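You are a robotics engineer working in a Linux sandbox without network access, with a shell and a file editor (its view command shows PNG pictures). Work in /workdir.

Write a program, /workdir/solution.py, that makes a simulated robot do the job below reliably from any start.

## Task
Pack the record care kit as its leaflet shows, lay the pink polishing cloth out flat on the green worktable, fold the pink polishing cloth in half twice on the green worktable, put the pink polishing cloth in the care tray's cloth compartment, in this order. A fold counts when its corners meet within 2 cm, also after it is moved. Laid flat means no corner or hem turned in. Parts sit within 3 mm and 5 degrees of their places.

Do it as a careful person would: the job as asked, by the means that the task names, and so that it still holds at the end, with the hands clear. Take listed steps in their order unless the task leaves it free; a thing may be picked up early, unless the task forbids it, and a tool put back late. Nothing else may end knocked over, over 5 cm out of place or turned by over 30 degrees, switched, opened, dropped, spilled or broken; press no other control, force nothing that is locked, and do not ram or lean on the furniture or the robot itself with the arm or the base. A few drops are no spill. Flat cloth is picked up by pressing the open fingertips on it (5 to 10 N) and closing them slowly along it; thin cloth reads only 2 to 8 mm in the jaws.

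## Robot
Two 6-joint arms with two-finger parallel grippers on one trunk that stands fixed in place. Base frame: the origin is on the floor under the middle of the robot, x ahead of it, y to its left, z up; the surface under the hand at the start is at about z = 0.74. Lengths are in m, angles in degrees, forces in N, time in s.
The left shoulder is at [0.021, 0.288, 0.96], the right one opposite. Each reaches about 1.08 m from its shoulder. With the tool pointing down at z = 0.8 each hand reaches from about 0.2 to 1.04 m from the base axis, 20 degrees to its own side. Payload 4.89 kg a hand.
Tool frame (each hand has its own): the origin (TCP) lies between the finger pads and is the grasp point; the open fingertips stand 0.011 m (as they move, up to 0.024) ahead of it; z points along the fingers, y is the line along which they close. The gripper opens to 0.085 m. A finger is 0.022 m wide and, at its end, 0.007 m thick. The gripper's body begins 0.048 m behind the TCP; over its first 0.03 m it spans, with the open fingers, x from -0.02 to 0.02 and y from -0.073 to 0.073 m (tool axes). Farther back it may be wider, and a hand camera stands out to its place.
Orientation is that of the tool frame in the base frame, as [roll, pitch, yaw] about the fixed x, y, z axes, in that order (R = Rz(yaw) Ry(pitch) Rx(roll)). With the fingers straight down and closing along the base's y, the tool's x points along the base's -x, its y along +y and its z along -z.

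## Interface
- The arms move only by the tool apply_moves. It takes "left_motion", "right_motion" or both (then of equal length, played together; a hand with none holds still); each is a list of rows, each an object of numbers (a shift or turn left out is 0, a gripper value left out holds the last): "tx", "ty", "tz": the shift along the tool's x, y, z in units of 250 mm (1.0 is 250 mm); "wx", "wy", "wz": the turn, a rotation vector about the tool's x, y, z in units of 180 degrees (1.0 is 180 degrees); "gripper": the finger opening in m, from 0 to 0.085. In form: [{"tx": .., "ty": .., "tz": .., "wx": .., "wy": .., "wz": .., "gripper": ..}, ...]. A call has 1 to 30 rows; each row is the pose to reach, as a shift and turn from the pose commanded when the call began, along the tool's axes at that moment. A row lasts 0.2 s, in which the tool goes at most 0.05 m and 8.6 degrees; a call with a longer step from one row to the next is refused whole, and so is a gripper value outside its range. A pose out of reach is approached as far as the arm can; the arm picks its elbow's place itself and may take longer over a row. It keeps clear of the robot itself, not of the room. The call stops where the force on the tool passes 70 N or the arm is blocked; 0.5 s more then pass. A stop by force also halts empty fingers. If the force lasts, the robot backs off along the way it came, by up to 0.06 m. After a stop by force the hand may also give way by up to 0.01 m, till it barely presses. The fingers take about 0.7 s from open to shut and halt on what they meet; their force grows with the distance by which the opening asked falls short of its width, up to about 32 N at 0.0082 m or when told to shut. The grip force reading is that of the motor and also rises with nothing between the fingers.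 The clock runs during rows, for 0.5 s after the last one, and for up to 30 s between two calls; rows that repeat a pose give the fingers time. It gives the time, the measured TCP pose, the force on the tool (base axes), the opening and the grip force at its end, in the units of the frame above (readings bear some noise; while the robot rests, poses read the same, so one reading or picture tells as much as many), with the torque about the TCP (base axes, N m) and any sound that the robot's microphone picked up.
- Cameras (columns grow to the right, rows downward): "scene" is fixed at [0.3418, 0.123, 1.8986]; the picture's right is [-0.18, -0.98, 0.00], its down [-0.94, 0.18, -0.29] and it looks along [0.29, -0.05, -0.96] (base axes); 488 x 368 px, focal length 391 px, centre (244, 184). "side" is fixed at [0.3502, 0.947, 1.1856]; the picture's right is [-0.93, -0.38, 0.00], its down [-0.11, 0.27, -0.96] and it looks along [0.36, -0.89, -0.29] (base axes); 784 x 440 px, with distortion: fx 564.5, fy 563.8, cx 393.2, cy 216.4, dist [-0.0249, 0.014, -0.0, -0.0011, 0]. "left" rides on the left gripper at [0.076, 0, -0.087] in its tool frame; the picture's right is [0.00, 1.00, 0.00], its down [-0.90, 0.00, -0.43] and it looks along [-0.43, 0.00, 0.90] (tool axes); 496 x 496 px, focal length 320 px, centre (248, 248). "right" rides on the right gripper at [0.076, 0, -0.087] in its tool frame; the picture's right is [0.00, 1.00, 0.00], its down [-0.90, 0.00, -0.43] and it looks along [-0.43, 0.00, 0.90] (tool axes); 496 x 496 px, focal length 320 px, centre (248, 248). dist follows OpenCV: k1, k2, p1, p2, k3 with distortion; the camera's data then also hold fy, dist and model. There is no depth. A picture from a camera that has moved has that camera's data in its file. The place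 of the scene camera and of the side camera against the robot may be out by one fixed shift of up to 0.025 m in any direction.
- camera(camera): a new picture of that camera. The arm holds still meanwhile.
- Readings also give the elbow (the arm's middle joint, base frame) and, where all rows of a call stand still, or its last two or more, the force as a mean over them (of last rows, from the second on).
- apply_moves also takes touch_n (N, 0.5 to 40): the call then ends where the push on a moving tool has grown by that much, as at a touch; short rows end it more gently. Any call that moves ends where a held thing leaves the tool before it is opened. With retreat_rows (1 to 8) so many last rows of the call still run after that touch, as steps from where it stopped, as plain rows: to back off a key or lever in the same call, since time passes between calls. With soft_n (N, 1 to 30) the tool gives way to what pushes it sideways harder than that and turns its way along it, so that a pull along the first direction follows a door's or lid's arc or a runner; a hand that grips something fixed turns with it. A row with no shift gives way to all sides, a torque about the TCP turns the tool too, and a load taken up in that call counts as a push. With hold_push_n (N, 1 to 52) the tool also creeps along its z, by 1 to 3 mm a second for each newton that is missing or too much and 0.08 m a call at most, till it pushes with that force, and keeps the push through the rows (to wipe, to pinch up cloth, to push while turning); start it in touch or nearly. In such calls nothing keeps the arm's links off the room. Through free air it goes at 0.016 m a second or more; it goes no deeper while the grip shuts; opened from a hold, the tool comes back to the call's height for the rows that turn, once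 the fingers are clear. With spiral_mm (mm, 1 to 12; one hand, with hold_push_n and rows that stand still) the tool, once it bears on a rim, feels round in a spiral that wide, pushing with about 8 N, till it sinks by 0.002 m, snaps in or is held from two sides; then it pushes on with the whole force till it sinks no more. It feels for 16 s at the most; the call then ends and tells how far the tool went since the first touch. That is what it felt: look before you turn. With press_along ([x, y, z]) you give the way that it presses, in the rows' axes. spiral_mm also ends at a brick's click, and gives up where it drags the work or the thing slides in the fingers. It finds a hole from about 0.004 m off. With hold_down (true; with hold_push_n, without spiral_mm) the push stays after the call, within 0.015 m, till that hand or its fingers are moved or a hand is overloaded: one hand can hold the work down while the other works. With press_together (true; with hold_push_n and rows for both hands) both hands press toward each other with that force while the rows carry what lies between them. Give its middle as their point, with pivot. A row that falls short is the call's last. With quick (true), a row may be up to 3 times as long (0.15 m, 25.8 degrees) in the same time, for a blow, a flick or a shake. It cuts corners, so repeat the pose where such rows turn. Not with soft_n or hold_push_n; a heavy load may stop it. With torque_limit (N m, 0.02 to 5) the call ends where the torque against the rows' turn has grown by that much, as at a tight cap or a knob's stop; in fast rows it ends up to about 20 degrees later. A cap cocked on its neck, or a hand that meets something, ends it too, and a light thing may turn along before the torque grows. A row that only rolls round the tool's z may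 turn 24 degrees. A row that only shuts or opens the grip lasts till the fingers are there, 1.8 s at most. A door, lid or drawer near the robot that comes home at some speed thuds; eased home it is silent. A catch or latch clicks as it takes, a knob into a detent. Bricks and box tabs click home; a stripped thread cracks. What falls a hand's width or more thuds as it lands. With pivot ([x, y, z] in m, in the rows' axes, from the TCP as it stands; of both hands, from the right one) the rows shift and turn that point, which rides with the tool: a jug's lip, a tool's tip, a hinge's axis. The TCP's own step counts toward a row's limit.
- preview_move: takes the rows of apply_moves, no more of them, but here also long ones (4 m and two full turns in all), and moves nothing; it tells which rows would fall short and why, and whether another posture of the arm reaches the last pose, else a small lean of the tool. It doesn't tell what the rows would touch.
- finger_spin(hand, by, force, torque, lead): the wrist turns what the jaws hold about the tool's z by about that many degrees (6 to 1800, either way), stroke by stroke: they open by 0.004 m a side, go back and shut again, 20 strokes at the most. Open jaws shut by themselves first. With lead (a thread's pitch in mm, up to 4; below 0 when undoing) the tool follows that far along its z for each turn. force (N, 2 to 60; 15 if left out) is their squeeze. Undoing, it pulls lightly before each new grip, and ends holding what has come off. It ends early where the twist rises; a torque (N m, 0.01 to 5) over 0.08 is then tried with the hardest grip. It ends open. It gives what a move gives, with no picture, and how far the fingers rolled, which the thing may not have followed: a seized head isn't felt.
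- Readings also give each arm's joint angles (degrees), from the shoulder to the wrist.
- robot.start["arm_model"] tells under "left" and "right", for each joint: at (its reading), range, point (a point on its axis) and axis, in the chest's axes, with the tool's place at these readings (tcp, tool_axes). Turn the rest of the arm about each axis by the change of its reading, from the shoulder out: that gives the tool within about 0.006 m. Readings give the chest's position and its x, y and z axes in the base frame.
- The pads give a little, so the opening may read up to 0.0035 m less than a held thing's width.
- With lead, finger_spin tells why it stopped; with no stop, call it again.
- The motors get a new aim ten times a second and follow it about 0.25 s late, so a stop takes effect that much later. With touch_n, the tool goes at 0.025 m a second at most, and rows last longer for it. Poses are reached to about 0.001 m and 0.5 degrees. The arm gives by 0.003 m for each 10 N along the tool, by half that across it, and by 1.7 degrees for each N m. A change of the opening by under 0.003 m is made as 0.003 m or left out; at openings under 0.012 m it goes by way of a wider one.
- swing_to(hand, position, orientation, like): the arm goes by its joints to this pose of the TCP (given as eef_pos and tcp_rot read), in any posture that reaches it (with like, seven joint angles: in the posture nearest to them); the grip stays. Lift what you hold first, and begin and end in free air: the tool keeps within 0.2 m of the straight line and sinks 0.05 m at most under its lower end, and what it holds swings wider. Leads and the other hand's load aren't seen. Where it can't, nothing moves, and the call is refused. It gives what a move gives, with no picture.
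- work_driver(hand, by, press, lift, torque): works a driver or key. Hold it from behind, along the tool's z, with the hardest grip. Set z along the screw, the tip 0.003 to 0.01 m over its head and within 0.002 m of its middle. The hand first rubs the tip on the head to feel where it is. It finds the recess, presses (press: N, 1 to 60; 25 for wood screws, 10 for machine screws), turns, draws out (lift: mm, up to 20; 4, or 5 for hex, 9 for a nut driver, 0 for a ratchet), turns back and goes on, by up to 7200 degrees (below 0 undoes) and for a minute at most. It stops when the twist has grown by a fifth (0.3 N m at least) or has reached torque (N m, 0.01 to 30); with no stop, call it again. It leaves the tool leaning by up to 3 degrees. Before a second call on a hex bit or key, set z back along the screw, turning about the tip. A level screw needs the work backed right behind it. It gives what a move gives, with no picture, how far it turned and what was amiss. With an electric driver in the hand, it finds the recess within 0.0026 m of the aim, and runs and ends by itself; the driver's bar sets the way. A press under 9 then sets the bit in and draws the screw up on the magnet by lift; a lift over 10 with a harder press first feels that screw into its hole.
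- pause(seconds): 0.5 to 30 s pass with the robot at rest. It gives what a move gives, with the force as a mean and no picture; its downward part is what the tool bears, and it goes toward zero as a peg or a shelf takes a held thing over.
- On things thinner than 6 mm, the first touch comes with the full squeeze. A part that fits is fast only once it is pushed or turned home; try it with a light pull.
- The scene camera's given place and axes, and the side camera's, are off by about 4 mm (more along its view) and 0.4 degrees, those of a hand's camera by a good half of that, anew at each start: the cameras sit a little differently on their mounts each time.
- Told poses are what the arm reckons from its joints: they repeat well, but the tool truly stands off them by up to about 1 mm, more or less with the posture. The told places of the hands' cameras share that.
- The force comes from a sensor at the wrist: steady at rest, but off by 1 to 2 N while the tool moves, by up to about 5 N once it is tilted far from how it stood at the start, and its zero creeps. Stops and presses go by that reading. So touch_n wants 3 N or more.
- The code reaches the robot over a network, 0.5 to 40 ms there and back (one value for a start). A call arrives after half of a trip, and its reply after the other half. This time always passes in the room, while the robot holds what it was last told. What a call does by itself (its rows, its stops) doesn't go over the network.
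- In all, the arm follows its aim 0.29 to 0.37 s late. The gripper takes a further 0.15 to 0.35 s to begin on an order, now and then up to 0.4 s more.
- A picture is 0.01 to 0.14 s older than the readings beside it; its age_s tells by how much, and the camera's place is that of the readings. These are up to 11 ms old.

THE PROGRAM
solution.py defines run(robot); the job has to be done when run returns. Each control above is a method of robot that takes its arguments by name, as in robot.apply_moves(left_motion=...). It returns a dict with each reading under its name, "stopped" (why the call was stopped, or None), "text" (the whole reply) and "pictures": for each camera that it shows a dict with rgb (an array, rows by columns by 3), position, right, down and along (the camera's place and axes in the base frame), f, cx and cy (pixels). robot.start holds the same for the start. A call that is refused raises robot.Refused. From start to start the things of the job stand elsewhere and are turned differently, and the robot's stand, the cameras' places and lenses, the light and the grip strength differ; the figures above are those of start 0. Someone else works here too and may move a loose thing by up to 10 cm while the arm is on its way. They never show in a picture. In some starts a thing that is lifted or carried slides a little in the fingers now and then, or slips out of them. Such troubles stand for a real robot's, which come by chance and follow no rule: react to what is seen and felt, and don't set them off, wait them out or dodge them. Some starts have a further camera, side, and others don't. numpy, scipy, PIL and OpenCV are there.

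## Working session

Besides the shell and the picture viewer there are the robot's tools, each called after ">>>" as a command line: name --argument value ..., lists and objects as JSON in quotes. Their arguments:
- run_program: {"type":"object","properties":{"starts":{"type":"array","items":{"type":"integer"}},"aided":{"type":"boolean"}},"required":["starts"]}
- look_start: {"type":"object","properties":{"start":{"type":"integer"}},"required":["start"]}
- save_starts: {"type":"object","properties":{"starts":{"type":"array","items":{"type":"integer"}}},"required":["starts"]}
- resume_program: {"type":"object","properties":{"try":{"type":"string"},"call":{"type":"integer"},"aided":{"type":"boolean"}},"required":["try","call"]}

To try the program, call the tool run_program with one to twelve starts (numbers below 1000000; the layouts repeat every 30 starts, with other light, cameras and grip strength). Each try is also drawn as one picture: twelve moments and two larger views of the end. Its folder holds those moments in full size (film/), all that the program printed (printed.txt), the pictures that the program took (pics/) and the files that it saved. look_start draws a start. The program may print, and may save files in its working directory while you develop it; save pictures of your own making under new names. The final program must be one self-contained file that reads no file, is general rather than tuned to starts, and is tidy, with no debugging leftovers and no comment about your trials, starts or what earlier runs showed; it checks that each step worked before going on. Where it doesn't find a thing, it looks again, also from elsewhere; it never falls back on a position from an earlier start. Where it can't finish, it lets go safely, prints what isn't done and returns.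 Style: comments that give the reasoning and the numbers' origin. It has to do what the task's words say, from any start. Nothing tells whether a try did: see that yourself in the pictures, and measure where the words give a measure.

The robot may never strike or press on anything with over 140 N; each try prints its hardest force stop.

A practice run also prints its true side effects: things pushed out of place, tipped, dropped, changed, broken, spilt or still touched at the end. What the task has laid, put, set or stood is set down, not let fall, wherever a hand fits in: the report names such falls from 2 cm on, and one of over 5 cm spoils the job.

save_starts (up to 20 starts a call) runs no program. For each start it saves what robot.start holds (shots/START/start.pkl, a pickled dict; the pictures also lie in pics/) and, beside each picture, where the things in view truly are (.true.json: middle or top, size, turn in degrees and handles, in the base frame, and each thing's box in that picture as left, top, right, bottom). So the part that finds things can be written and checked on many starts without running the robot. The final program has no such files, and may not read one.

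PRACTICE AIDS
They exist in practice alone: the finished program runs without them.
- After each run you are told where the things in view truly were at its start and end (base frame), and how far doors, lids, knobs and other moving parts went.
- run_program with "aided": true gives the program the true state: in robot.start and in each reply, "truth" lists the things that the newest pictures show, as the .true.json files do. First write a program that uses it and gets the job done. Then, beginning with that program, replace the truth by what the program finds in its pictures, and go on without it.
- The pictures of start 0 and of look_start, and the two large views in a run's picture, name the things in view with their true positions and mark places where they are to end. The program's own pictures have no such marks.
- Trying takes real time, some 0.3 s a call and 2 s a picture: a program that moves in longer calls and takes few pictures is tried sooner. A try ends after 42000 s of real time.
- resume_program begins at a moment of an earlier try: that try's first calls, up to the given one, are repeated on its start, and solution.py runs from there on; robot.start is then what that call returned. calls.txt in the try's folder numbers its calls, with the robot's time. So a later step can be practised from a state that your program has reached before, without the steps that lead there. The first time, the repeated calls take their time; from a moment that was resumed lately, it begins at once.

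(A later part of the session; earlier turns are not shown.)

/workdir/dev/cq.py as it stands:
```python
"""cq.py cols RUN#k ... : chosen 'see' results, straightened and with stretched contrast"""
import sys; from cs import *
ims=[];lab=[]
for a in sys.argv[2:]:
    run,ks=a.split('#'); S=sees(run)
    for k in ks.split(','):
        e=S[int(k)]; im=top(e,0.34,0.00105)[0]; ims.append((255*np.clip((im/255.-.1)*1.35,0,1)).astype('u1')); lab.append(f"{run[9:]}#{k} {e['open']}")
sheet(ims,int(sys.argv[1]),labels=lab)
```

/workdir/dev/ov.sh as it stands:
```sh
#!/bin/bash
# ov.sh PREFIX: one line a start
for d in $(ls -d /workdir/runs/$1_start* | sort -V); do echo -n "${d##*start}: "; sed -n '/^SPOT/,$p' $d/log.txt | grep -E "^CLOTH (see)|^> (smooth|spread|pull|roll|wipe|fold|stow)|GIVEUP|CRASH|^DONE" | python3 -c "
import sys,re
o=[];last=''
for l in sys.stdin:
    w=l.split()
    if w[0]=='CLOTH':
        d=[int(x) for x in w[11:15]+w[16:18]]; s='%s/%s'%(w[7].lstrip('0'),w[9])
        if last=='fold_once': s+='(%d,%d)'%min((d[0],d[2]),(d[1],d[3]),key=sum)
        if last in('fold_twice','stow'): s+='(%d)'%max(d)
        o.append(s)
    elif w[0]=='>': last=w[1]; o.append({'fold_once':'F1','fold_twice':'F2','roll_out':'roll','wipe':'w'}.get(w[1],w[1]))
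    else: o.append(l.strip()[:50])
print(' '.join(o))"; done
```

>>> run_program --starts '[30,32,34,36,38,40,43,46,47,50,53,42]' --aided true

```text
start 30: the program ran to its end; ended at 321 s after 190 calls; force stops 0; side effects: none; picture: runs/049_start30/film.png
truly, at the start (base frame, m): record care tray middle [0.677, -0.2, 0.761], turned -90.0 degrees; blue cleaner bottle middle [0.448, 0.067, 0.788], turned -36.0 degrees; orange cleaner bottle middle [0.53, -0.385, 0.776], turned -93.0 degrees; yellow stylus brush middle [0.54, -0.08, 0.774], turned -18.0 degrees; silver record weight middle [0.465, -0.03, 0.768], turned -87.0 degrees; black stylus scale middle [0.465, -0.365, 0.76], turned -84.0 degrees; walnut record brush middle [0.462, -0.221, 0.765], turned -85.0 degrees; green bubble level middle [0.448, -0.094, 0.76], turned -167.0 degrees; brass spindle adapter middle [0.53, -0.31, 0.765], turned -88.0 degrees; red stylus box middle [0.521, -0.135, 0.762], turned 92.0 degrees; purple stylus gel pot middle [0.533, -0.232, 0.762], turned -95.0 degrees; pink polishing cloth middle [0.774, 0.306, 0.758], its own corners [[0.811, 0.411, 0.741], [0.788, 0.335, 0.741], [0.833, 0.23, 0.741], [0.701, 0.235, 0.772]], 26% lying open; green worktable top [0.72, -0.18, 0.74], turned -90.0 degrees; care tray's cloth compartment top [0.677, -0.079, 0.755], turned -90.0 degrees; beige work board middle [0.605, -0.2, 0.744], turned -90.0 degrees
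truly, at the end (base frame, m): record care tray middle [0.677, -0.2, 0.761], turned -90.0 degrees; blue cleaner bottle middle [0.736, -0.255, 0.802], turned -14.0 degrees; orange cleaner bottle middle [0.53, -0.385, 0.776], turned -93.0 degrees; yellow stylus brush middle [0.54, -0.08, 0.774], turned -18.0 degrees; silver record weight middle [0.676, -0.265, 0.774], turned -96.0 degrees; black stylus scale middle [0.465, -0.365, 0.76], turned -84.0 degrees; walnut record brush middle [0.462, -0.221, 0.765], turned -85.0 degrees; green bubble level middle [0.448, -0.094, 0.76], turned -167.0 degrees; brass spindle adapter middle [0.53, -0.31, 0.765], turned -88.0 degrees; red stylus box middle [0.521, -0.135, 0.762], turned 92.0 degrees; purple stylus gel pot middle [0.533, -0.232, 0.762], turned -95.0 degrees; pink polishing cloth middle [0.562, 0.19, 0.747], its own corners [[0.603, 0.267, 0.751], [0.634, 0.225, 0.755], [0.63, 0.243, 0.747], [0.578, 0.27, 0.741]], 29% lying open; green worktable top [0.72, -0.18, 0.74], turned -90.0 degrees; care tray's cloth compartment top [0.677, -0.079, 0.755], turned -90.0 degrees

start 32: the program ran to its end; ended at 300 s after 182 calls; force stops 0; side effects: none; picture: runs/049_start32/film.png
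truly, at the start (base frame, m): record care tray middle [0.727, -0.15, 0.761], turned -90.0 degrees; blue cleaner bottle middle [0.641, 0.119, 0.788], turned 103.0 degrees; orange cleaner bottle middle [0.569, -0.325, 0.776], turned 74.0 degrees; yellow stylus brush middle [0.58, -0.032, 0.774], turned -90.0 degrees; silver record weight middle [0.499, 0.165, 0.759], turned -108.0 degrees; black stylus scale middle [0.515, -0.315, 0.76], turned -84.0 degrees; walnut record brush middle [0.515, -0.19, 0.765], turned -94.0 degrees; green bubble level middle [0.49, -0.017, 0.76], turned -22.0 degrees; brass spindle adapter middle [0.58, -0.26, 0.765], turned -88.0 degrees; red stylus box middle [0.597, -0.105, 0.762], turned -64.0 degrees; purple stylus gel pot middle [0.589, -0.175, 0.762], turned -104.0 degrees; pink polishing cloth middle [0.798, 0.383, 0.759], its own corners [[0.817, 0.486, 0.741], [0.821, 0.393, 0.741], [0.855, 0.279, 0.741], [0.72, 0.408, 0.741]], 30% lying open; green worktable top [0.77, -0.13, 0.74], turned -90.0 degrees; care tray's cloth compartment top [0.727, -0.029, 0.755], turned -90.0 degrees; beige work board middle [0.655, -0.15, 0.744], turned -90.0 degrees
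truly, at the end (base frame, m): record care tray middle [0.727, -0.15, 0.761], turned -90.0 degrees; blue cleaner bottle middle [0.785, -0.204, 0.802], turned 119.0 degrees; orange cleaner bottle middle [0.569, -0.325, 0.776], turned 74.0 degrees; yellow stylus brush middle [0.58, -0.032, 0.774], turned -90.0 degrees; silver record weight middle [0.726, -0.214, 0.774], turned -108.0 degrees; black stylus scale middle [0.515, -0.315, 0.76], turned -84.0 degrees; walnut record brush middle [0.515, -0.19, 0.765], turned -94.0 degrees; green bubble level middle [0.49, -0.017, 0.76], turned -22.0 degrees; brass spindle adapter middle [0.58, -0.26, 0.765], turned -88.0 degrees; red stylus box middle [0.597, -0.105, 0.762], turned -64.0 degrees; purple stylus gel pot middle [0.589, -0.175, 0.762], turned -104.0 degrees; pink polishing cloth middle [0.729, -0.02, 0.761], its own corners [[0.769, 0.053, 0.762], [0.797, 0.028, 0.763], [0.799, 0.032, 0.761], [0.782, 0.044, 0.757]], 27% lying open; green worktable top [0.77, -0.13, 0.74], turned -90.0 degrees; care tray's cloth compartment top [0.727, -0.029, 0.755], turned -90.0 degrees; beige work board middle [0.655, -0.15, 0.744], turned -90.0 degrees

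start 34: the program ran to its end; ended at 264 s after 155 calls; force stops 0; side effects: none; picture: runs/049_start34/film.png
truly, at the start (base frame, m): record care tray middle [0.577, -0.1, 0.761], turned -90.0 degrees; blue cleaner bottle middle [0.485, 0.237, 0.788], turned -55.0 degrees; orange cleaner bottle middle [0.413, -0.261, 0.776], turned 101.0 degrees; yellow stylus brush middle [0.451, 0.046, 0.774], turned -112.0 degrees; silver record weight middle [0.374, 0.078, 0.768], turned -70.0 degrees; black stylus scale middle [0.377, -0.341, 0.756], turned 30.0 degrees; walnut record brush middle [0.365, -0.14, 0.765], turned -94.0 degrees; green bubble level middle [0.363, 0.001, 0.76], turned 169.0 degrees; brass spindle adapter middle [0.43, -0.21, 0.765], turned -88.0 degrees; red stylus box middle [0.436, 0.002, 0.762], turned -5.0 degrees; purple stylus gel pot middle [0.433, -0.132, 0.762], turned -95.0 degrees; pink polishing cloth middle [0.644, 0.416, 0.759], its own corners [[0.619, 0.539, 0.753], [0.625, 0.436, 0.741], [0.741, 0.332, 0.741], [0.545, 0.4, 0.741]], 36% lying open; green worktable top [0.62, -0.08, 0.74], turned -90.0 degrees; care tray's cloth compartment top [0.577, 0.021, 0.755], turned -90.0 degrees; care kit leaflet middle [0.995, 0.37, 0.975], turned -90.0 degrees; beige work board middle [0.505, -0.1, 0.744], turned -90.0 degrees
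truly, at the end (base frame, m): record care tray middle [0.577, -0.1, 0.761], turned -90.0 degrees; blue cleaner bottle middle [0.635, -0.155, 0.802], turned -42.0 degrees; orange cleaner bottle middle [0.413, -0.261, 0.776], turned 101.0 degrees; yellow stylus brush middle [0.451, 0.046, 0.774], turned -112.0 degrees; silver record weight middle [0.575, -0.165, 0.774], turned -76.0 degrees; black stylus scale middle [0.377, -0.341, 0.756], turned 30.0 degrees; walnut record brush middle [0.365, -0.14, 0.765], turned -94.0 degrees; green bubble level middle [0.363, 0.001, 0.76], turned 169.0 degrees; brass spindle adapter middle [0.43, -0.21, 0.765], turned -88.0 degrees; red stylus box middle [0.436, 0.002, 0.762], turned -5.0 degrees; purple stylus gel pot middle [0.433, -0.132, 0.762], turned -95.0 degrees; pink polishing cloth middle [0.572, 0.026, 0.763], its own corners [[0.642, 0.084, 0.756], [0.646, 0.063, 0.756], [0.623, 0.098, 0.756], [0.596, 0.096, 0.756]], 26% lying open; green worktable top [0.62, -0.08, 0.74], turned -90.0 degrees; care tray's cloth compartment top [0.577, 0.021, 0.755], turned -90.0 degrees; beige work board middle [0.505, -0.1, 0.744], turned -90.0 degrees

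start 36: the program ran to its end; ended at 259 s after 162 calls; force stops 0; side effects: none; picture: runs/049_start36/film.png
truly, at the start (base frame, m): record care tray middle [0.527, -0.2, 0.761], turned -90.0 degrees; blue cleaner bottle middle [0.425, 0.088, 0.788], turned -117.0 degrees; orange cleaner bottle middle [0.399, -0.375, 0.776], turned 25.0 degrees; yellow stylus brush middle [0.393, -0.072, 0.774], turned 57.0 degrees; silver record weight middle [0.288, -0.02, 0.768], turned -77.0 degrees; black stylus scale middle [0.308, -0.431, 0.758], turned 145.0 degrees; walnut record brush middle [0.315, -0.24, 0.765], turned -94.0 degrees; green bubble level middle [0.319, -0.142, 0.76], turned -110.0 degrees; brass spindle adapter middle [0.38, -0.31, 0.765], turned -88.0 degrees; red stylus box middle [0.38, -0.148, 0.762], turned -85.0 degrees; purple stylus gel pot middle [0.383, -0.232, 0.762], turned -95.0 degrees; pink polishing cloth middle [0.646, 0.368, 0.757], its own corners [[0.666, 0.485, 0.741], [0.661, 0.384, 0.741], [0.722, 0.297, 0.741], [0.547, 0.36, 0.741]], 33% lying open; green worktable top [0.57, -0.18, 0.74], turned -90.0 degrees; care tray's cloth compartment top [0.527, -0.079, 0.755], turned -90.0 degrees; beige work board middle [0.455, -0.2, 0.744], turned -90.0 degrees; care kit leaflet middle [0.95, 0.257, 0.975], turned -91.0 degrees
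truly, at the end (base frame, m): record care tray middle [0.527, -0.2, 0.761], turned -90.0 degrees; blue cleaner bottle middle [0.586, -0.255, 0.802], turned -103.0 degrees; orange cleaner bottle middle [0.399, -0.375, 0.776], turned 25.0 degrees; yellow stylus brush middle [0.393, -0.072, 0.774], turned 57.0 degrees; silver record weight middle [0.525, -0.265, 0.774], turned -73.0 degrees; black stylus scale middle [0.308, -0.431, 0.758], turned 145.0 degrees; walnut record brush middle [0.315, -0.24, 0.765], turned -94.0 degrees; green bubble level middle [0.319, -0.142, 0.76], turned -110.0 degrees; brass spindle adapter middle [0.38, -0.31, 0.765], turned -88.0 degrees; red stylus box middle [0.38, -0.148, 0.762], turned -85.0 degrees; purple stylus gel pot middle [0.383, -0.232, 0.762], turned -95.0 degrees; pink polishing cloth middle [0.521, -0.082, 0.764], its own corners [[0.559, 0.003, 0.761], [0.576, -0.035, 0.761], [0.596, -0.038, 0.758], [0.597, -0.038, 0.756]], 28% lying open; green worktable top [0.57, -0.18, 0.74], turned -90.0 degrees; care tray's cloth compartment top [0.527, -0.079, 0.755], turned -90.0 degrees; beige work board middle [0.455, -0.2, 0.744], turned -90.0 degrees

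start 38: the program ran to its end; ended at 549 s after 314 calls; force stops 0; side effects: none; picture: runs/049_start38/film.png
truly, at the start (base frame, m): record care tray middle [0.577, -0.2, 0.761], turned -90.0 degrees; blue cleaner bottle middle [0.428, 0.098, 0.758], turned -180.0 degrees; orange cleaner bottle middle [0.43, -0.385, 0.776], turned -93.0 degrees; yellow stylus brush middle [0.43, -0.082, 0.774], turned -90.0 degrees; silver record weight middle [0.322, -0.013, 0.766], turned 14.0 degrees; black stylus scale middle [0.359, -0.427, 0.758], turned -156.0 degrees; walnut record brush middle [0.365, -0.24, 0.765], turned -94.0 degrees; green bubble level middle [0.32, -0.086, 0.756], turned -101.0 degrees; brass spindle adapter middle [0.43, -0.31, 0.765], turned -88.0 degrees; red stylus box middle [0.42, -0.128, 0.762], turned -131.0 degrees; purple stylus gel pot middle [0.433, -0.232, 0.762], turned -95.0 degrees; pink polishing cloth middle [0.675, 0.321, 0.756], its own corners [[0.704, 0.432, 0.742], [0.715, 0.345, 0.744], [0.736, 0.227, 0.741], [0.58, 0.34, 0.741]], 33% lying open; green worktable top [0.62, -0.18, 0.74], turned -90.0 degrees; care tray's cloth compartment top [0.577, -0.079, 0.755], turned -90.0 degrees; beige work board middle [0.505, -0.2, 0.744], turned -90.0 degrees; care kit leaflet middle [1.008, 0.258, 0.975], turned -90.0 degrees
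truly, at the end (base frame, m): record care tray middle [0.577, -0.2, 0.761], turned -90.0 degrees; blue cleaner bottle middle [0.635, -0.254, 0.802], turned 68.0 degrees; orange cleaner bottle middle [0.43, -0.385, 0.776], turned -93.0 degrees; yellow stylus brush middle [0.43, -0.082, 0.774], turned -90.0 degrees; silver record weight middle [0.575, -0.265, 0.774], turned 16.0 degrees; black stylus scale middle [0.359, -0.427, 0.758], turned -156.0 degrees; walnut record brush middle [0.365, -0.24, 0.765], turned -94.0 degrees; green bubble level middle [0.32, -0.086, 0.756], turned -101.0 degrees; brass spindle adapter middle [0.43, -0.31, 0.765], turned -88.0 degrees; red stylus box middle [0.42, -0.128, 0.762], turned -131.0 degrees; purple stylus gel pot middle [0.433, -0.232, 0.762], turned -95.0 degrees; pink polishing cloth middle [0.561, 0.188, 0.748], its own corners [[0.6, 0.133, 0.743], [0.451, 0.097, 0.741], [0.455, 0.246, 0.742], [0.676, 0.256, 0.741]], 67% lying open; green worktable top [0.62, -0.18, 0.74], turned -90.0 degrees; care tray's cloth compartment top [0.577, -0.079, 0.755], turned -90.0 degrees

start 40: the program ran to its end; ended at 403 s after 240 calls; force stops 0; side effects: none; picture: runs/049_start40/film.png
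truly, at the start (base frame, m): record care tray middle [0.627, -0.25, 0.761], turned -90.0 degrees; blue cleaner bottle middle [0.456, 0.03, 0.788], turned -10.0 degrees; orange cleaner bottle middle [0.493, -0.441, 0.776], turned 138.0 degrees; yellow stylus brush middle [0.467, -0.116, 0.774], turned -18.0 degrees; silver record weight middle [0.538, 0.018, 0.759], turned 19.0 degrees; black stylus scale middle [0.419, -0.485, 0.757], turned -157.0 degrees; walnut record brush middle [0.415, -0.29, 0.765], turned -94.0 degrees; green bubble level middle [0.422, -0.12, 0.76], turned -74.0 degrees; brass spindle adapter middle [0.494, -0.374, 0.765], turned 107.0 degrees; red stylus box middle [0.494, -0.17, 0.762], turned 175.0 degrees; purple stylus gel pot middle [0.483, -0.282, 0.762], turned -95.0 degrees; pink polishing cloth middle [0.752, 0.314, 0.759], its own corners [[0.754, 0.42, 0.741], [0.775, 0.334, 0.741], [0.814, 0.24, 0.741], [0.793, 0.354, 0.76]], 25% lying open; green worktable top [0.67, -0.23, 0.74], turned -90.0 degrees; care tray's cloth compartment top [0.627, -0.129, 0.755], turned -90.0 degrees; beige work board middle [0.555, -0.25, 0.744], turned -90.0 degrees; care kit leaflet middle [1.051, 0.184, 0.975], turned -91.0 degrees
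truly, at the end (base frame, m): record care tray middle [0.627, -0.25, 0.761], turned -90.0 degrees; blue cleaner bottle middle [0.685, -0.304, 0.802], turned 4.0 degrees; orange cleaner bottle middle [0.493, -0.441, 0.776], turned 138.0 degrees; yellow stylus brush middle [0.467, -0.116, 0.774], turned -18.0 degrees; silver record weight middle [0.625, -0.315, 0.774], turned 13.0 degrees; black stylus scale middle [0.419, -0.485, 0.757], turned -158.0 degrees; walnut record brush middle [0.415, -0.29, 0.765], turned -94.0 degrees; green bubble level middle [0.422, -0.12, 0.76], turned -74.0 degrees; brass spindle adapter middle [0.494, -0.374, 0.765], turned 107.0 degrees; red stylus box middle [0.494, -0.17, 0.762], turned 175.0 degrees; purple stylus gel pot middle [0.483, -0.282, 0.762], turned -95.0 degrees; pink polishing cloth middle [0.624, -0.134, 0.767], its own corners [[0.693, -0.09, 0.758], [0.695, -0.107, 0.757], [0.696, -0.085, 0.756], [0.684, -0.087, 0.77]], 22% lying open; green worktable top [0.67, -0.23, 0.74], turned -90.0 degrees; care tray's cloth compartment top [0.627, -0.129, 0.755], turned -90.0 degrees; beige work board middle [0.555, -0.25, 0.744], turned -90.0 degrees

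start 43: the program ran to its end; ended at 502 s after 288 calls; force stops 0; side effects: none; picture: runs/049_start43/film.png
truly, at the start (base frame, m): record care tray middle [0.627, -0.25, 0.761], turned -90.0 degrees; blue cleaner bottle middle [0.515, 0.022, 0.788], turned 137.0 degrees; orange cleaner bottle middle [0.491, -0.442, 0.776], turned -176.0 degrees; yellow stylus brush middle [0.48, -0.132, 0.774], turned -90.0 degrees; silver record weight middle [0.389, -0.107, 0.768], turned 171.0 degrees; black stylus scale middle [0.408, -0.485, 0.756], turned 180.0 degrees; walnut record brush middle [0.415, -0.29, 0.765], turned -94.0 degrees; green bubble level middle [0.392, -0.18, 0.76], turned 19.0 degrees; brass spindle adapter middle [0.48, -0.36, 0.765], turned -88.0 degrees; red stylus box middle [0.493, -0.195, 0.762], turned -111.0 degrees; purple stylus gel pot middle [0.487, -0.292, 0.762], turned 122.0 degrees; pink polishing cloth middle [0.679, 0.285, 0.757], its own corners [[0.685, 0.404, 0.741], [0.703, 0.303, 0.741], [0.764, 0.221, 0.741], [0.58, 0.271, 0.741]], 33% lying open; green worktable top [0.67, -0.23, 0.74], turned -90.0 degrees; care tray's cloth compartment top [0.627, -0.129, 0.755], turned -90.0 degrees; beige work board middle [0.555, -0.25, 0.744], turned -90.0 degrees
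truly, at the end (base frame, m): record care tray middle [0.627, -0.25, 0.761], turned -90.0 degrees; blue cleaner bottle middle [0.685, -0.304, 0.802], turned 147.0 degrees; orange cleaner bottle middle [0.491, -0.442, 0.776], turned -176.0 degrees; yellow stylus brush middle [0.48, -0.132, 0.774], turned -90.0 degrees; silver record weight middle [0.625, -0.314, 0.774], turned 175.0 degrees; black stylus scale middle [0.408, -0.485, 0.756], turned 180.0 degrees; walnut record brush middle [0.415, -0.29, 0.765], turned -94.0 degrees; green bubble level middle [0.392, -0.18, 0.76], turned 19.0 degrees; brass spindle adapter middle [0.48, -0.36, 0.765], turned -88.0 degrees; red stylus box middle [0.493, -0.195, 0.762], turned -111.0 degrees; purple stylus gel pot middle [0.487, -0.292, 0.762], turned 122.0 degrees; pink polishing cloth middle [0.564, 0.105, 0.753], its own corners [[0.568, 0.075, 0.745], [0.627, 0.184, 0.741], [0.649, 0.112, 0.741], [0.543, 0.07, 0.741]], 33% lying open; green worktable top [0.67, -0.23, 0.74], turned -90.0 degrees; care tray's cloth compartment top [0.627, -0.129, 0.755], turned -90.0 degrees; care kit leaflet middle [1.048, 0.201, 0.975], turned -91.0 degrees

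start 46: the program ran to its end; ended at 384 s after 219 calls; force stops 0; side effects: none; picture: runs/049_start46/film.png
truly, at the start (base frame, m): record care tray middle [0.727, -0.2, 0.761], turned -90.0 degrees; blue cleaner bottle middle [0.475, 0.09, 0.758], turned 4.0 degrees; orange cleaner bottle middle [0.58, -0.385, 0.776], turned -93.0 degrees; yellow stylus brush middle [0.58, -0.082, 0.774], turned -90.0 degrees; silver record weight middle [0.653, 0.105, 0.759], turned -23.0 degrees; black stylus scale middle [0.512, -0.399, 0.76], turned -34.0 degrees; walnut record brush middle [0.515, -0.24, 0.765], turned -94.0 degrees; green bubble level middle [0.536, -0.089, 0.76], turned 7.0 degrees; brass spindle adapter middle [0.58, -0.31, 0.765], turned -88.0 degrees; red stylus box middle [0.574, -0.174, 0.762], turned 171.0 degrees; purple stylus gel pot middle [0.583, -0.232, 0.762], turned -95.0 degrees; pink polishing cloth middle [0.897, 0.384, 0.759], its own corners [[0.852, 0.467, 0.741], [0.892, 0.393, 0.741], [0.991, 0.353, 0.742], [0.855, 0.368, 0.741]], 28% lying open; green worktable top [0.77, -0.18, 0.74], turned -90.0 degrees; care tray's cloth compartment top [0.727, -0.079, 0.755], turned -90.0 degrees; beige work board middle [0.655, -0.2, 0.744], turned -90.0 degrees
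truly, at the end (base frame, m): record care tray middle [0.727, -0.2, 0.761], turned -90.0 degrees; blue cleaner bottle middle [0.784, -0.254, 0.802], turned 98.0 degrees; orange cleaner bottle middle [0.58, -0.385, 0.776], turned -93.0 degrees; yellow stylus brush middle [0.58, -0.082, 0.774], turned -90.0 degrees; silver record weight middle [0.725, -0.265, 0.774], turned -24.0 degrees; black stylus scale middle [0.512, -0.399, 0.76], turned -34.0 degrees; walnut record brush middle [0.515, -0.24, 0.765], turned -94.0 degrees; green bubble level middle [0.536, -0.089, 0.76], turned 7.0 degrees; brass spindle adapter middle [0.58, -0.31, 0.765], turned -88.0 degrees; red stylus box middle [0.574, -0.174, 0.762], turned 171.0 degrees; purple stylus gel pot middle [0.583, -0.232, 0.762], turned -95.0 degrees; pink polishing cloth middle [0.611, 0.189, 0.746], its own corners [[0.68, 0.246, 0.741], [0.669, 0.219, 0.741], [0.642, 0.269, 0.741], [0.643, 0.265, 0.743]], 30% lying open; green worktable top [0.77, -0.18, 0.74], turned -90.0 degrees; care tray's cloth compartment top [0.727, -0.079, 0.755], turned -90.0 degrees; beige work board middle [0.655, -0.2, 0.744], turned -90.0 degrees

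start 47: the program ran to its end; ended at 491 s after 280 calls; force stops 0; side effects: none; picture: runs/049_start47/film.png
truly, at the start (base frame, m): record care tray middle [0.527, -0.25, 0.761], turned -90.0 degrees; blue cleaner bottle middle [0.33, 0.024, 0.788], turned -160.0 degrees; orange cleaner bottle middle [0.363, -0.415, 0.776], turned 89.0 degrees; yellow stylus brush middle [0.38, -0.132, 0.774], turned -90.0 degrees; silver record weight middle [0.36, -0.066, 0.768], turned -12.0 degrees; black stylus scale middle [0.326, -0.529, 0.751], turned -144.0 degrees; walnut record brush middle [0.315, -0.29, 0.765], turned -94.0 degrees; green bubble level middle [0.315, -0.175, 0.76], turned -91.0 degrees; brass spindle adapter middle [0.38, -0.36, 0.765], turned -88.0 degrees; red stylus box middle [0.401, -0.175, 0.762], turned 81.0 degrees; purple stylus gel pot middle [0.383, -0.282, 0.762], turned -95.0 degrees; pink polishing cloth middle [0.562, 0.341, 0.757], its own corners [[0.565, 0.453, 0.741], [0.573, 0.364, 0.741], [0.639, 0.249, 0.741], [0.477, 0.326, 0.741]], 33% lying open; green worktable top [0.57, -0.23, 0.74], turned -90.0 degrees; care tray's cloth compartment top [0.527, -0.129, 0.755], turned -90.0 degrees; beige work board middle [0.455, -0.25, 0.744], turned -90.0 degrees; care kit leaflet middle [0.949, 0.22, 0.975], turned -89.0 degrees
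truly, at the end (base frame, m): record care tray middle [0.527, -0.25, 0.761], turned -90.0 degrees; blue cleaner bottle middle [0.585, -0.304, 0.802], turned -146.0 degrees; orange cleaner bottle middle [0.363, -0.415, 0.776], turned 89.0 degrees; yellow stylus brush middle [0.38, -0.132, 0.774], turned -90.0 degrees; silver record weight middle [0.524, -0.315, 0.774], turned -6.0 degrees; black stylus scale middle [0.326, -0.529, 0.751], turned -144.0 degrees; walnut record brush middle [0.315, -0.29, 0.765], turned -94.0 degrees; green bubble level middle [0.315, -0.175, 0.76], turned -91.0 degrees; brass spindle adapter middle [0.38, -0.36, 0.765], turned -88.0 degrees; red stylus box middle [0.401, -0.175, 0.762], turned 81.0 degrees; purple stylus gel pot middle [0.383, -0.282, 0.762], turned -95.0 degrees; pink polishing cloth middle [0.543, 0.147, 0.746], its own corners [[0.453, 0.263, 0.755], [0.654, 0.244, 0.741], [0.643, 0.006, 0.741], [0.455, 0.037, 0.741]], 83% lying open; green worktable top [0.57, -0.23, 0.74], turned -90.0 degrees; care tray's cloth compartment top [0.527, -0.129, 0.755], turned -90.0 degrees; care kit leaflet middle [0.949, 0.22, 0.975], turned -89.0 degrees

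start 50: the program ran to its end; ended at 319 s after 192 calls; force stops 0; side effects: none; picture: runs/049_start50/film.png
truly, at the start (base frame, m): record care tray middle [0.725, -0.209, 0.761], turned -91.0 degrees; blue cleaner bottle middle [0.6, 0.126, 0.788], turned 55.0 degrees; orange cleaner bottle middle [0.575, -0.392, 0.776], turned -94.0 degrees; yellow stylus brush middle [0.579, -0.089, 0.774], turned -91.0 degrees; silver record weight middle [0.489, -0.014, 0.768], turned -150.0 degrees; black stylus scale middle [0.51, -0.371, 0.76], turned -85.0 degrees; walnut record brush middle [0.512, -0.246, 0.765], turned -95.0 degrees; green bubble level middle [0.541, -0.084, 0.76], turned 0.0 degrees; brass spindle adapter middle [0.572, -0.33, 0.765], turned 54.0 degrees; red stylus box middle [0.578, -0.155, 0.762], turned -86.0 degrees; purple stylus gel pot middle [0.58, -0.239, 0.762], turned -96.0 degrees; pink polishing cloth middle [0.768, 0.384, 0.759], its own corners [[0.81, 0.499, 0.742], [0.799, 0.394, 0.741], [0.84, 0.309, 0.741], [0.671, 0.383, 0.741]], 31% lying open; green worktable top [0.77, -0.18, 0.74], turned -90.0 degrees; care tray's cloth compartment top [0.726, -0.088, 0.755], turned -91.0 degrees; beige work board middle [0.653, -0.208, 0.744], turned -91.0 degrees
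truly, at the end (base frame, m): record care tray middle [0.725, -0.209, 0.761], turned -91.0 degrees; blue cleaner bottle middle [0.782, -0.265, 0.802], turned 73.0 degrees; orange cleaner bottle middle [0.575, -0.392, 0.776], turned -94.0 degrees; yellow stylus brush middle [0.579, -0.089, 0.774], turned -91.0 degrees; silver record weight middle [0.722, -0.274, 0.774], turned -149.0 degrees; black stylus scale middle [0.51, -0.371, 0.76], turned -85.0 degrees; walnut record brush middle [0.512, -0.246, 0.765], turned -95.0 degrees; green bubble level middle [0.541, -0.084, 0.76], turned 0.0 degrees; brass spindle adapter middle [0.572, -0.33, 0.765], turned 54.0 degrees; red stylus box middle [0.578, -0.155, 0.762], turned -86.0 degrees; purple stylus gel pot middle [0.58, -0.239, 0.762], turned -96.0 degrees; pink polishing cloth middle [0.598, 0.186, 0.746], its own corners [[0.661, 0.25, 0.746], [0.633, 0.253, 0.741], [0.635, 0.261, 0.748], [0.629, 0.264, 0.742]], 28% lying open; green worktable top [0.77, -0.18, 0.74], turned -90.0 degrees; care tray's cloth compartment top [0.726, -0.088, 0.755], turned -91.0 degrees; beige work board middle [0.653, -0.208, 0.744], turned -91.0 degrees

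start 53: the program ran to its end; ended at 348 s after 214 calls; force stops 0; side effects: none; picture: runs/049_start53/film.png
truly, at the start (base frame, m): record care tray middle [0.577, -0.3, 0.761], turned -90.0 degrees; blue cleaner bottle middle [0.332, -0.013, 0.758], turned -179.0 degrees; orange cleaner bottle middle [0.431, -0.51, 0.776], turned 12.0 degrees; yellow stylus brush middle [0.455, -0.167, 0.774], turned 38.0 degrees; silver record weight middle [0.428, 0.013, 0.759], turned 177.0 degrees; black stylus scale middle [0.357, -0.509, 0.76], turned -161.0 degrees; walnut record brush middle [0.365, -0.34, 0.765], turned -94.0 degrees; green bubble level middle [0.357, -0.2, 0.76], turned 4.0 degrees; brass spindle adapter middle [0.43, -0.41, 0.765], turned -88.0 degrees; red stylus box middle [0.443, -0.277, 0.762], turned -9.0 degrees; purple stylus gel pot middle [0.431, -0.346, 0.762], turned 177.0 degrees; pink polishing cloth middle [0.735, 0.251, 0.76], its own corners [[0.726, 0.358, 0.742], [0.747, 0.272, 0.741], [0.82, 0.189, 0.741], [0.645, 0.244, 0.741]], 30% lying open; green worktable top [0.62, -0.28, 0.74], turned -90.0 degrees; care tray's cloth compartment top [0.577, -0.179, 0.755], turned -90.0 degrees; beige work board middle [0.505, -0.3, 0.744], turned -90.0 degrees
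truly, at the end (base frame, m): record care tray middle [0.577, -0.3, 0.761], turned -90.0 degrees; blue cleaner bottle middle [0.636, -0.355, 0.802], turned 134.0 degrees; orange cleaner bottle middle [0.431, -0.51, 0.776], turned 12.0 degrees; yellow stylus brush middle [0.455, -0.167, 0.774], turned 38.0 degrees; silver record weight middle [0.575, -0.364, 0.774], turned 172.0 degrees; black stylus scale middle [0.357, -0.509, 0.76], turned -161.0 degrees; walnut record brush middle [0.365, -0.34, 0.765], turned -94.0 degrees; green bubble level middle [0.357, -0.2, 0.76], turned 4.0 degrees; brass spindle adapter middle [0.43, -0.41, 0.765], turned -88.0 degrees; red stylus box middle [0.443, -0.277, 0.762], turned -9.0 degrees; purple stylus gel pot middle [0.431, -0.346, 0.762], turned 177.0 degrees; pink polishing cloth middle [0.578, 0.098, 0.743], its own corners [[0.432, 0.117, 0.741], [0.676, 0.201, 0.741], [0.698, 0.172, 0.749], [0.449, 0.124, 0.741]], 55% lying open; green worktable top [0.62, -0.28, 0.74], turned -90.0 degrees; care tray's cloth compartment top [0.577, -0.179, 0.755], turned -90.0 degrees; care kit leaflet middle [1.007, 0.171, 0.975], turned -89.0 degrees

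start 42: the program ran to its end; ended at 430 s after 253 calls; force stops 0; side effects: none; picture: runs/049_start42/film.png
truly, at the start (base frame, m): record care tray middle [0.534, -0.21, 0.761], turned 94.0 degrees; blue cleaner bottle middle [0.466, 0.149, 0.788], turned -174.0 degrees; orange cleaner bottle middle [0.38, -0.335, 0.776], turned -93.0 degrees; yellow stylus brush middle [0.366, -0.007, 0.774], turned -1.0 degrees; silver record weight middle [0.306, 0.046, 0.768], turned -168.0 degrees; black stylus scale middle [0.315, -0.315, 0.76], turned -84.0 degrees; walnut record brush middle [0.315, -0.19, 0.765], turned -94.0 degrees; green bubble level middle [0.289, -0.069, 0.76], turned 53.0 degrees; brass spindle adapter middle [0.38, -0.26, 0.765], turned -88.0 degrees; red stylus box middle [0.38, -0.098, 0.762], turned -85.0 degrees; purple stylus gel pot middle [0.383, -0.182, 0.762], turned -95.0 degrees; pink polishing cloth middle [0.549, 0.413, 0.759], its own corners [[0.547, 0.527, 0.743], [0.581, 0.445, 0.741], [0.634, 0.348, 0.741], [0.474, 0.373, 0.741]], 30% lying open; green worktable top [0.57, -0.13, 0.74], turned -90.0 degrees; care tray's cloth compartment top [0.543, -0.331, 0.755], turned 94.0 degrees; beige work board middle [0.455, -0.15, 0.744], turned -90.0 degrees
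truly, at the end (base frame, m): record care tray middle [0.534, -0.21, 0.761], turned 95.0 degrees; blue cleaner bottle middle [0.472, -0.159, 0.802], turned 39.0 degrees; orange cleaner bottle middle [0.38, -0.335, 0.776], turned -93.0 degrees; yellow stylus brush middle [0.366, -0.007, 0.774], turned -1.0 degrees; silver record weight middle [0.531, -0.145, 0.774], turned -179.0 degrees; black stylus scale middle [0.315, -0.315, 0.76], turned -84.0 degrees; walnut record brush middle [0.315, -0.19, 0.765], turned -94.0 degrees; green bubble level middle [0.289, -0.069, 0.76], turned 53.0 degrees; brass spindle adapter middle [0.38, -0.26, 0.765], turned -88.0 degrees; red stylus box middle [0.38, -0.098, 0.762], turned -85.0 degrees; purple stylus gel pot middle [0.383, -0.182, 0.762], turned -95.0 degrees; pink polishing cloth middle [0.552, 0.238, 0.747], its own corners [[0.625, 0.361, 0.741], [0.455, 0.361, 0.741], [0.474, 0.136, 0.741], [0.667, 0.123, 0.753]], 77% lying open; green worktable top [0.57, -0.13, 0.74], turned -90.0 degrees; care tray's cloth compartment top [0.543, -0.331, 0.755], turned 95.0 degrees; care kit leaflet middle [0.956, 0.309, 0.975], turned -90.0 degrees
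```

```bash
cd /workdir; dev/ov.sh 049 | cut -c1-330; grep -h "^VAR" runs/049_start{32,34,36,40}/log.txt; for d in $(ls -d runs/049_start* | sort -V); do echo "${d##*start}: $(awk '/^> fold_twice/{f=1} f&&/PINCH|CLOTH hanging|CLOTH see|CLOTH letgo/{print} f&&/CLOTH see/{exit}' $d/log.txt | sed -E 's/CLOTH //; s/ open.*top/ top/; s/ d .*//' | tr '\n' '|')"; done | grep PINCH
```

```text
30: .26/53 pull .3/38 spread .42/45 pull .79/24 spread .82/31 spread .97/15 smooth .98/14 F1 .51/17(10,9) F2 .29/29(73) GIVEUP fold
32: .3/61 pull .51/40 spread .76/38 spread .94/20 smooth 1.0/8 F1 .52/11(2,4) F2 .27/14(13) stow .27/43(38) GIVEUP stow
34: .36/64 pull .82/22 spread .95/18 smooth .98/6 F1 .52/14(4,2) F2 .27/18(13) stow .26/50(60) GIVEUP stow
36: .33/56 pull .7/42 spread .86/25 smooth .99/9 F1 .52/6(6,2) F2 .27/14(9) stow .28/48(56) GIVEUP stow
38: .33/57 pull .81/31 spread .96/20 smooth 1.0/12 spread .96/20 smooth 1.0/15 spread .99/18 smooth .98/12 spread .98/13 smooth 1.0/10 spread .96/16 smooth .99/10 pull .44/43 spread .33/51 pull .54/37 spread .67/31 GIVEUP dev time
40: .25/56 pull .35/39 spread .4/39 pull .5/59 spread .7/32 spread .91/25 smooth .93/26 spread .95/20 smooth .98/12 F1 .51/20(3,18) F2 .27/22(21) stow .22/51(26) GIVEUP stow
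42: .3/64 pull .34/38 spread .45/43 pull .47/36 spread .48/37 pull .28/38 pull .51/32 spread .69/32 spread .74/31 spread .84/35 smooth .91/29 spread .77/32 GIVEUP dev time
43: .33/59 pull .96/16 spread .95/18 smooth .99/13 spread .89/28 smooth .97/13 spread .96/17 smooth .99/14 spread .97/17 smooth .98/14 spread .85/27 smooth .97/16 spread .94/15 pull pull .58/35 spread .33/37 GIVEUP dev time
46: .28/61 pull .53/46 spread .79/34 pull .46/39 spread .86/28 smooth .93/11 spread .9/22 smooth 1.0/10 F1 .52/10(5,5) F2 .3/26(57) GIVEUP fold
47: .33/63 pull .39/43 spread .47/38 pull .67/31 spread .86/32 smooth .94/17 spread .92/18 smooth .93/18 spread .9/23 smooth .96/18 spread .92/29 smooth .98/15 spread .94/23 smooth .98/20 spread .83/32 GIVEUP dev time
50: .31/64 pull .8/21 spread .46/43 spread .84/32 smooth .92/29 spread .92/24 smooth 1.0/18 F1 .52/17(14,7) F2 .28/21(35) GIVEUP fold
53: .3/67 pull .79/26 spread .87/30 smooth .94/19 spread .92/17 smooth .94/11 spread .94/20 smooth .98/14 spread .99/16 F1 .55/17(37,18) GIVEUP fold
VAR 0.085 (0.015, 0.064)
VAR 0.03 (0.015, 0.064)
VAR 0.085 (0.024, 0.056)
VAR 0.03 (0.024, 0.056)
30:   PINCH l 568,261 g46 lean0 -> 2.5; r 596,150 g46 lean5 -> 3.5;|hanging 746,303,30 737,249,1 716,262,1 703,288,28 top 151|letgo 602,267,8 633,225,14 630,243,7 577,270,1 top 40|see 603,267,11 634,225,15 630,243,7 578,270,1 top 29|
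32:   PINCH l 606,307 g47 lean0 -> 6.0; r 636,196 g46 lean5 -> 3.2;|hanging 760,347,20 778,351,26 780,347,20 767,342,18 top 150|letgo 637,319,1 643,319,8 647,318,9 644,315,1 top 21|see 637,319,1 643,319,8 647,318,9 644,315,1 top 14|
34:   PINCH l 568,359 g46 lean1 -> 3.6; r 595,249 g46 lean5 -> 3.1;|hanging 739,402,27 742,397,23 726,393,21 717,398,25 top 152|letgo 603,369,4 605,366,3 602,366,1 593,368,1 top 21|see 603,369,4 605,366,3 602,366,1 592,368,1 top 18|
36:   PINCH l 566,253 g46 lean1 -> 4.1; r 596,143 g46 lean5 -> 4.1;|hanging 715,295,21 738,299,30 733,299,21 717,295,21 top 149|letgo 594,264,1 598,260,7 602,265,4 598,262,2 top 20|see 595,264,1 599,260,8 603,265,5 599,262,2 top 14|
40:   PINCH l 568,207 g46 lean0 -> 4.4; r 596,98 g46 lean5 -> 3.2;|hanging 743,247,24 724,238,21 720,239,20 758,254,34 top 148|letgo 606,212,4 605,211,2 596,212,1 601,214,22 top 22|see 606,212,4 605,211,2 596,212,1 602,215,21 top 22|
46:   PINCH l 611,258 g46 lean1 -> 2.3; r 640,147 g46 lean5 -> 6.0;|hanging 758,265,1 750,251,1 754,299,23 780,298,31 top 148|letgo 680,245,1 669,219,1 642,269,1 643,264,3 top 27|see 680,246,1 669,219,1 642,269,1 643,265,3 top 26|
50:   PINCH l 605,248 g46 lean1 -> 2.8; r 633,139 g46 lean5 -> 3.2;|hanging 776,285,9 767,287,33 789,301,41 768,291,37 top 151|letgo 660,249,6 633,252,1 633,261,6 628,263,3 top 23|see 661,250,6 633,253,1 635,261,8 629,264,2 top 21|
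```

```bash
cd /workdir/dev; python cq.py 4 049_start38#3,5,7,9 049_start43#3,5,7,9 049_start47#11,13 049_start53#7,8; for s in 38 43 47; do grep -A1 -E "^CLOTH see.*open (0.9[7-9]|1.0)" ../runs/049_start$s/log.txt | grep OUT | cut -c1-150; done
```

```text
  OUT sides [256. 240. 245. 255.] span [265. 267.] area 0.994  True 489,320:0.76*0 748,62:0.69*2 746,318:0.66*1 528,64:0.20- 490,99:0.20-
  OUT sides [257. 242. 243. 256.] span [265. 267.] area 0.995  True 490,330:0.81*0 743,67:0.69*2 747,322:0.51*1 485,109:0.24- 523,73:0.20-
  OUT sides [255. 244. 238. 250.] span [262. 262.] area 0.975  True 453,329:0.82*0 708,75:0.67*2 709,325:0.55*1 454,108:0.22- 493,71:0.19-
  OUT sides [258. 242. 243. 258.] span [266. 267.] area 1.003  True 487,333:0.83*0 741,68:0.75*2 746,326:0.64*1 483,112:0.23- 519,75:0.21-
  OUT sides [257. 244. 238. 249.] span [261. 263.] area 0.985  True 457,333:0.79*0 714,323:0.53*1 704,80:0.37*2 493,73:0.22- 454,110:0.21-
  OUT sides [259. 241. 244. 255.] span [263. 266.] area 0.998  True 490,333:0.75*0 750,326:0.63*1 742,73:0.46*2 486,111:0.23- 523,75:0.19-
  OUT sides [257. 242. 241. 256.] span [264. 265.] area 0.996  True 487,332:0.74*0 744,326:0.68*1 738,71:0.51*2 483,111:0.20- 520,74:0.19-
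  OUT sides [255. 228. 260. 255.] span [258. 273.] area 0.989  True 479,270:0.78*0 737,14:0.66*2 735,267:0.46*1 478,47:0.21-
  OUT sides [254. 253. 216. 254.] span [256. 265.] area 0.965  True 401,247:0.72*0 666,9:0.67*2 655,262:0.57*1 411,32:0.27- 451,8:0.15-
  OUT sides [250. 220. 256. 249.] span [258. 270.] area 0.980  True 492,277:0.60*0 745,272:0.53*1 742,22:0.42*2 528,26:0.21- 491,61:0.21-
  OUT sides [246. 247. 224. 241.] span [258. 259.] area 0.949  True 464,282:0.66*0 707,33:0.64*2 713,275:0.51*1 467,62:0.29- 505,28:0.18-
  OUT sides [245. 246. 220. 255.] span [260. 272.] area 0.976  True 493,276:0.68*0 752,27:0.46*2 739,275:0.41*1 497,60:0.23- 536,25:0.19-
  OUT sides [249. 251. 223. 256.] span [255. 270.] area 0.964  True 439,282:0.80*0 642,-15:0.65*2 685,237:0.53*1 400,73:0.36- 430,27:0.27-
  OUT sides [252. 249. 232. 239.] span [263. 263.] area 0.978  True 404,266:0.65*0 649,5:0.52*2 421,15:0.33- 656,240:0.20- 629,265:0.20-
  OUT sides [253. 249. 223. 240.] span [264. 268.] area 0.975  True 414,267:0.59*0 639,-14:0.59*2 418,16:0.34- 665,222:0.19- 639,248:0.16-
```

View /tmp/m.png

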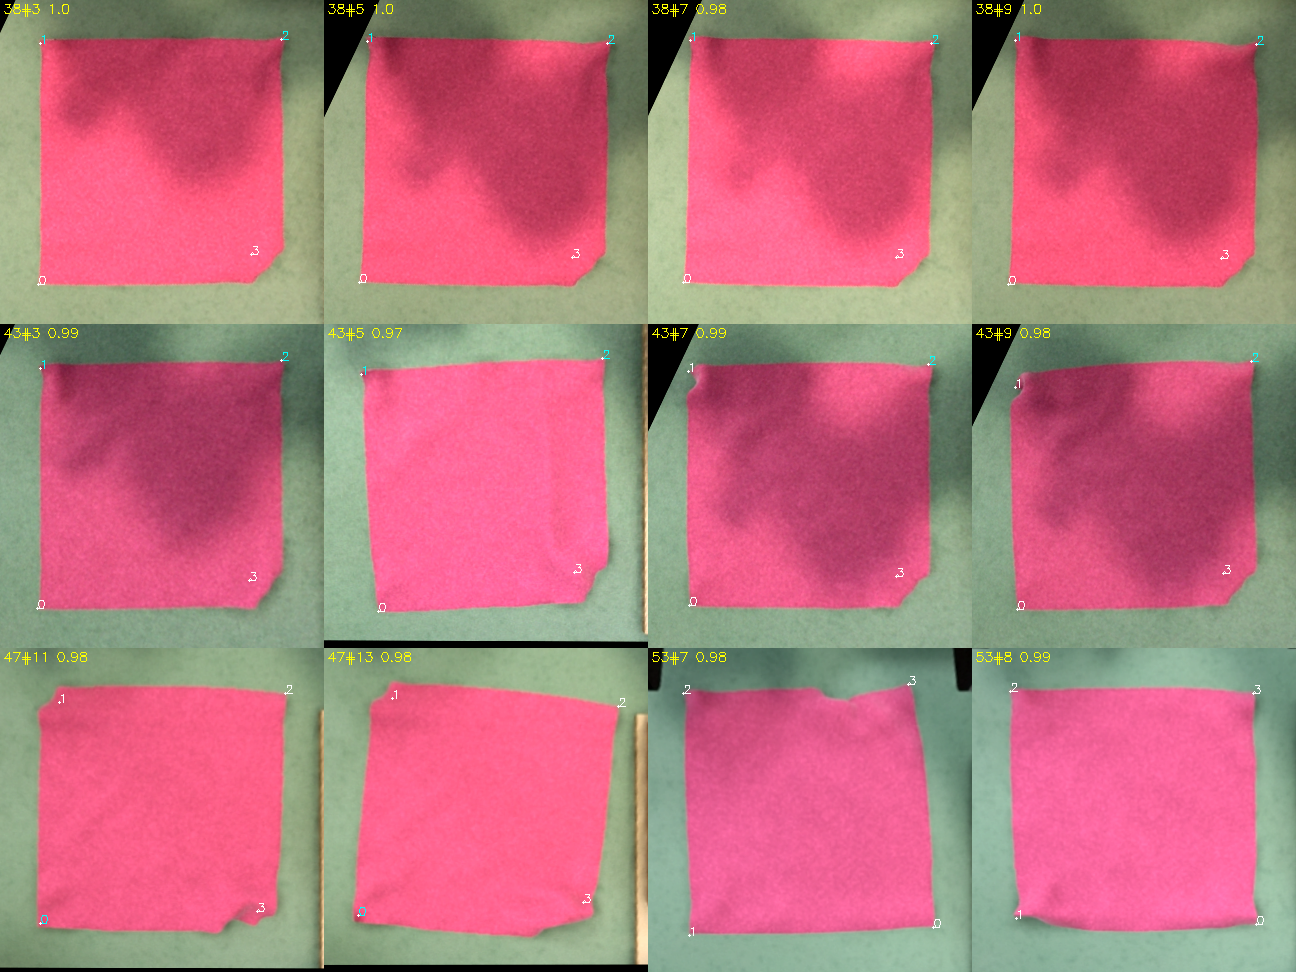

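```bash
cd /workdir; for s in 38 43 47; do echo == $s; sed -n '/^SPOT/,$p' runs/049_start$s/log.txt | grep -E "^CLOTH (see|hanging)|GRIP|^> (pull|smooth)" | sed -E 's/^CLOTH //; s/ x [0-9 ]+$//' | cut -c1-120 | head -${N:-22}; done
```

```text
== 38
see 704,432,2 715,345,4 736,227,1 580,340,1 open 0.33 top 57 d 88 120 193 154
> pull ([0.58  0.338],[-0.887  0.462],100.5,0.7071,0.68)
see 459,316,2 616,376,1 706,149,1 468,68,3 open 0.81 top 31 d 168 244 251 248
hanging 390,300,48 409,312,298 420,76,301 425,65,79 open 0.14 top 305 d 251 236 222 240
  GRIP l:1/14 r:2/19 233 [1. 0.]
see 454,313,2 706,316,12 718,73,13 498,89,1 open 0.96 top 20 d 252 243 221 228
> smooth [1. 0.]
see 488,321,2 741,318,10 746,65,7 520,97,1 open 1.0 top 12 d 253 253 228 226
hanging 384,318,54 413,316,296 416,80,292 409,91,81 open 0.13 top 308 d 244 236 211 230
  GRIP l:1/11 r:2/9 233 [1. 0.]
see 454,326,2 706,322,11 710,76,11 490,101,1 open 0.96 top 20 d 252 246 222 228
> smooth [1. 0.]
see 489,331,2 742,322,11 740,70,7 515,107,1 open 1.0 top 15 d 253 252 228 226
hanging 385,324,56 410,314,292 415,81,294 409,91,80 open 0.2 top 306 d 238 233 214 235
  GRIP l:1/8 r:2/10 233 [1. 0.]
see 452,330,2 704,325,9 707,78,9 485,104,1 open 0.99 top 18 d 252 247 224 228
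> smooth [1. 0.]
see 486,333,2 740,325,9 737,72,6 513,109,1 open 0.98 top 12 d 254 253 227 226
hanging 393,327,54 412,315,294 415,81,291 402,90,78 open 0.19 top 306 d 241 234 214 238
  GRIP l:1/9 r:2/7 233 [1. 0.]
see 455,333,2 709,325,8 708,77,8 485,107,1 open 0.98 top 13 d 254 248 225 228
> smooth [1. 0.]
== 43
see 685,404,1 703,303,1 764,221,1 580,271,1 open 0.33 top 59 d 103 102 191 169
> pull ([0.583 0.273],[-0.993  0.121],98.07,0.712,0.684)
see 405,263,2 650,333,1 727,101,1 485,37,1 open 0.96 top 16 d 255 244 250 240
hanging 396,258,50 404,259,289 418,27,305 413,18,73 open 0.13 top 305 d 239 233 232 242
  GRIP l:1/12 r:2/22 233 [1. 0.]
see 443,261,2 694,267,12 713,25,18 504,47,1 open 0.95 top 18 d 251 243 211 223
> smooth [1. 0.]
see 478,272,2 730,269,13 738,16,5 508,50,1 open 0.99 top 13 d 252 253 233 224
hanging 745,248,276 765,265,85 739,19,77 761,71,295 open 0.14 top 299 d 193 247 225 179
  GRIP l:0/10 r:3/24 191 [-1. -0.]
see 434,245,1 679,266,13 688,11,4 466,66,18 open 0.89 top 28 d 246 255 229 183
> smooth [-1. -0.]
see 401,246,1 650,264,13 667,11,6 442,41,3 open 0.97 top 13 d 250 254 227 209
hanging 391,278,67 410,265,286 412,33,285 406,64,95 open 0.13 top 303 d 220 232 193 216
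  GRIP l:1/3 r:2/1 233 [1. 0.]
see 462,278,1 708,278,3 710,34,1 498,60,3 open 0.96 top 17 d 246 244 214 221
> smooth [1. 0.]
see 491,277,1 737,278,1 744,26,5 522,60,3 open 0.99 top 14 d 246 252 225 219
hanging 400,278,69 412,265,286 413,34,285 411,54,91 open 0.13 top 304 d 218 231 195 225
  GRIP l:1/2 r:2/0 232 [1. 0.]
see 464,281,1 704,279,1 711,36,1 499,62,3 open 0.97 top 17 d 240 243 214 222
> smooth [1. 0.]
== 47
see 565,453,1 573,364,1 639,249,1 477,326,1 open 0.33 top 63 d 89 133 179 155
> pull ([0.639 0.248],[ 0.961 -0.275],81.99,0.7021,0.453)
see 615,282,12 562,241,1 510,28,1 456,223,1 open 0.39 top 43 d 68 219 202 170
hanging 403,258,306 439,178,139 413,32,286 339,137,122 open 0.3 top 306 d 189 209 208 229
  GRIP l:0/25 r:2/2 233 [1. 0.]
see 700,268,17 633,187,1 715,31,1 523,132,1 open 0.47 top 38 d 106 176 217 224
> pull ([0.515 0.117],[-0.917 -0.398],131.9,0.2974,0.262)
see 512,266,9 631,187,1 679,-4,1 477,36,2 open 0.67 top 31 d 143 197 206 233
hanging 750,260,294 765,237,83 751,7,100 761,50,301 open 0.13 top 316 d 213 231 206 210
  GRIP l:0/10 r:3/24 224 [-1. -0.]
see 454,281,14 669,228,1 651,-2,1 459,46,14 open 0.86 top 32 d 222 231 198 235
> smooth [-1. -0.]
see 428,291,10 650,230,1 631,1,1 431,51,10 open 0.94 top 17 d 230 230 206 240
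hanging 758,256,291 765,228,79 761,-1,96 758,44,295 open 0.16 top 306 d 214 230 204 212
  GRIP l:0/16 r:3/18 233 [-1. -0.]
see 465,276,10 681,221,1 667,-11,1 466,44,11 open 0.92 top 18 d 223 232 209 232
> smooth [-1. -0.]
see 432,284,6 653,227,1 642,-2,1 439,48,12 open 0.93 top 18 d 228 229 209 236
hanging 410,296,102 412,273,272 413,33,286 397,67,87 open 0.17 top 305 d 172 240 203 230
  GRIP l:1/15 r:2/2 233 [1. 0.]
see 517,312,6 717,253,1 712,33,1 495,74,1 open 0.9 top 23 d 209 220 221 239
> smooth [1. 0.]
```

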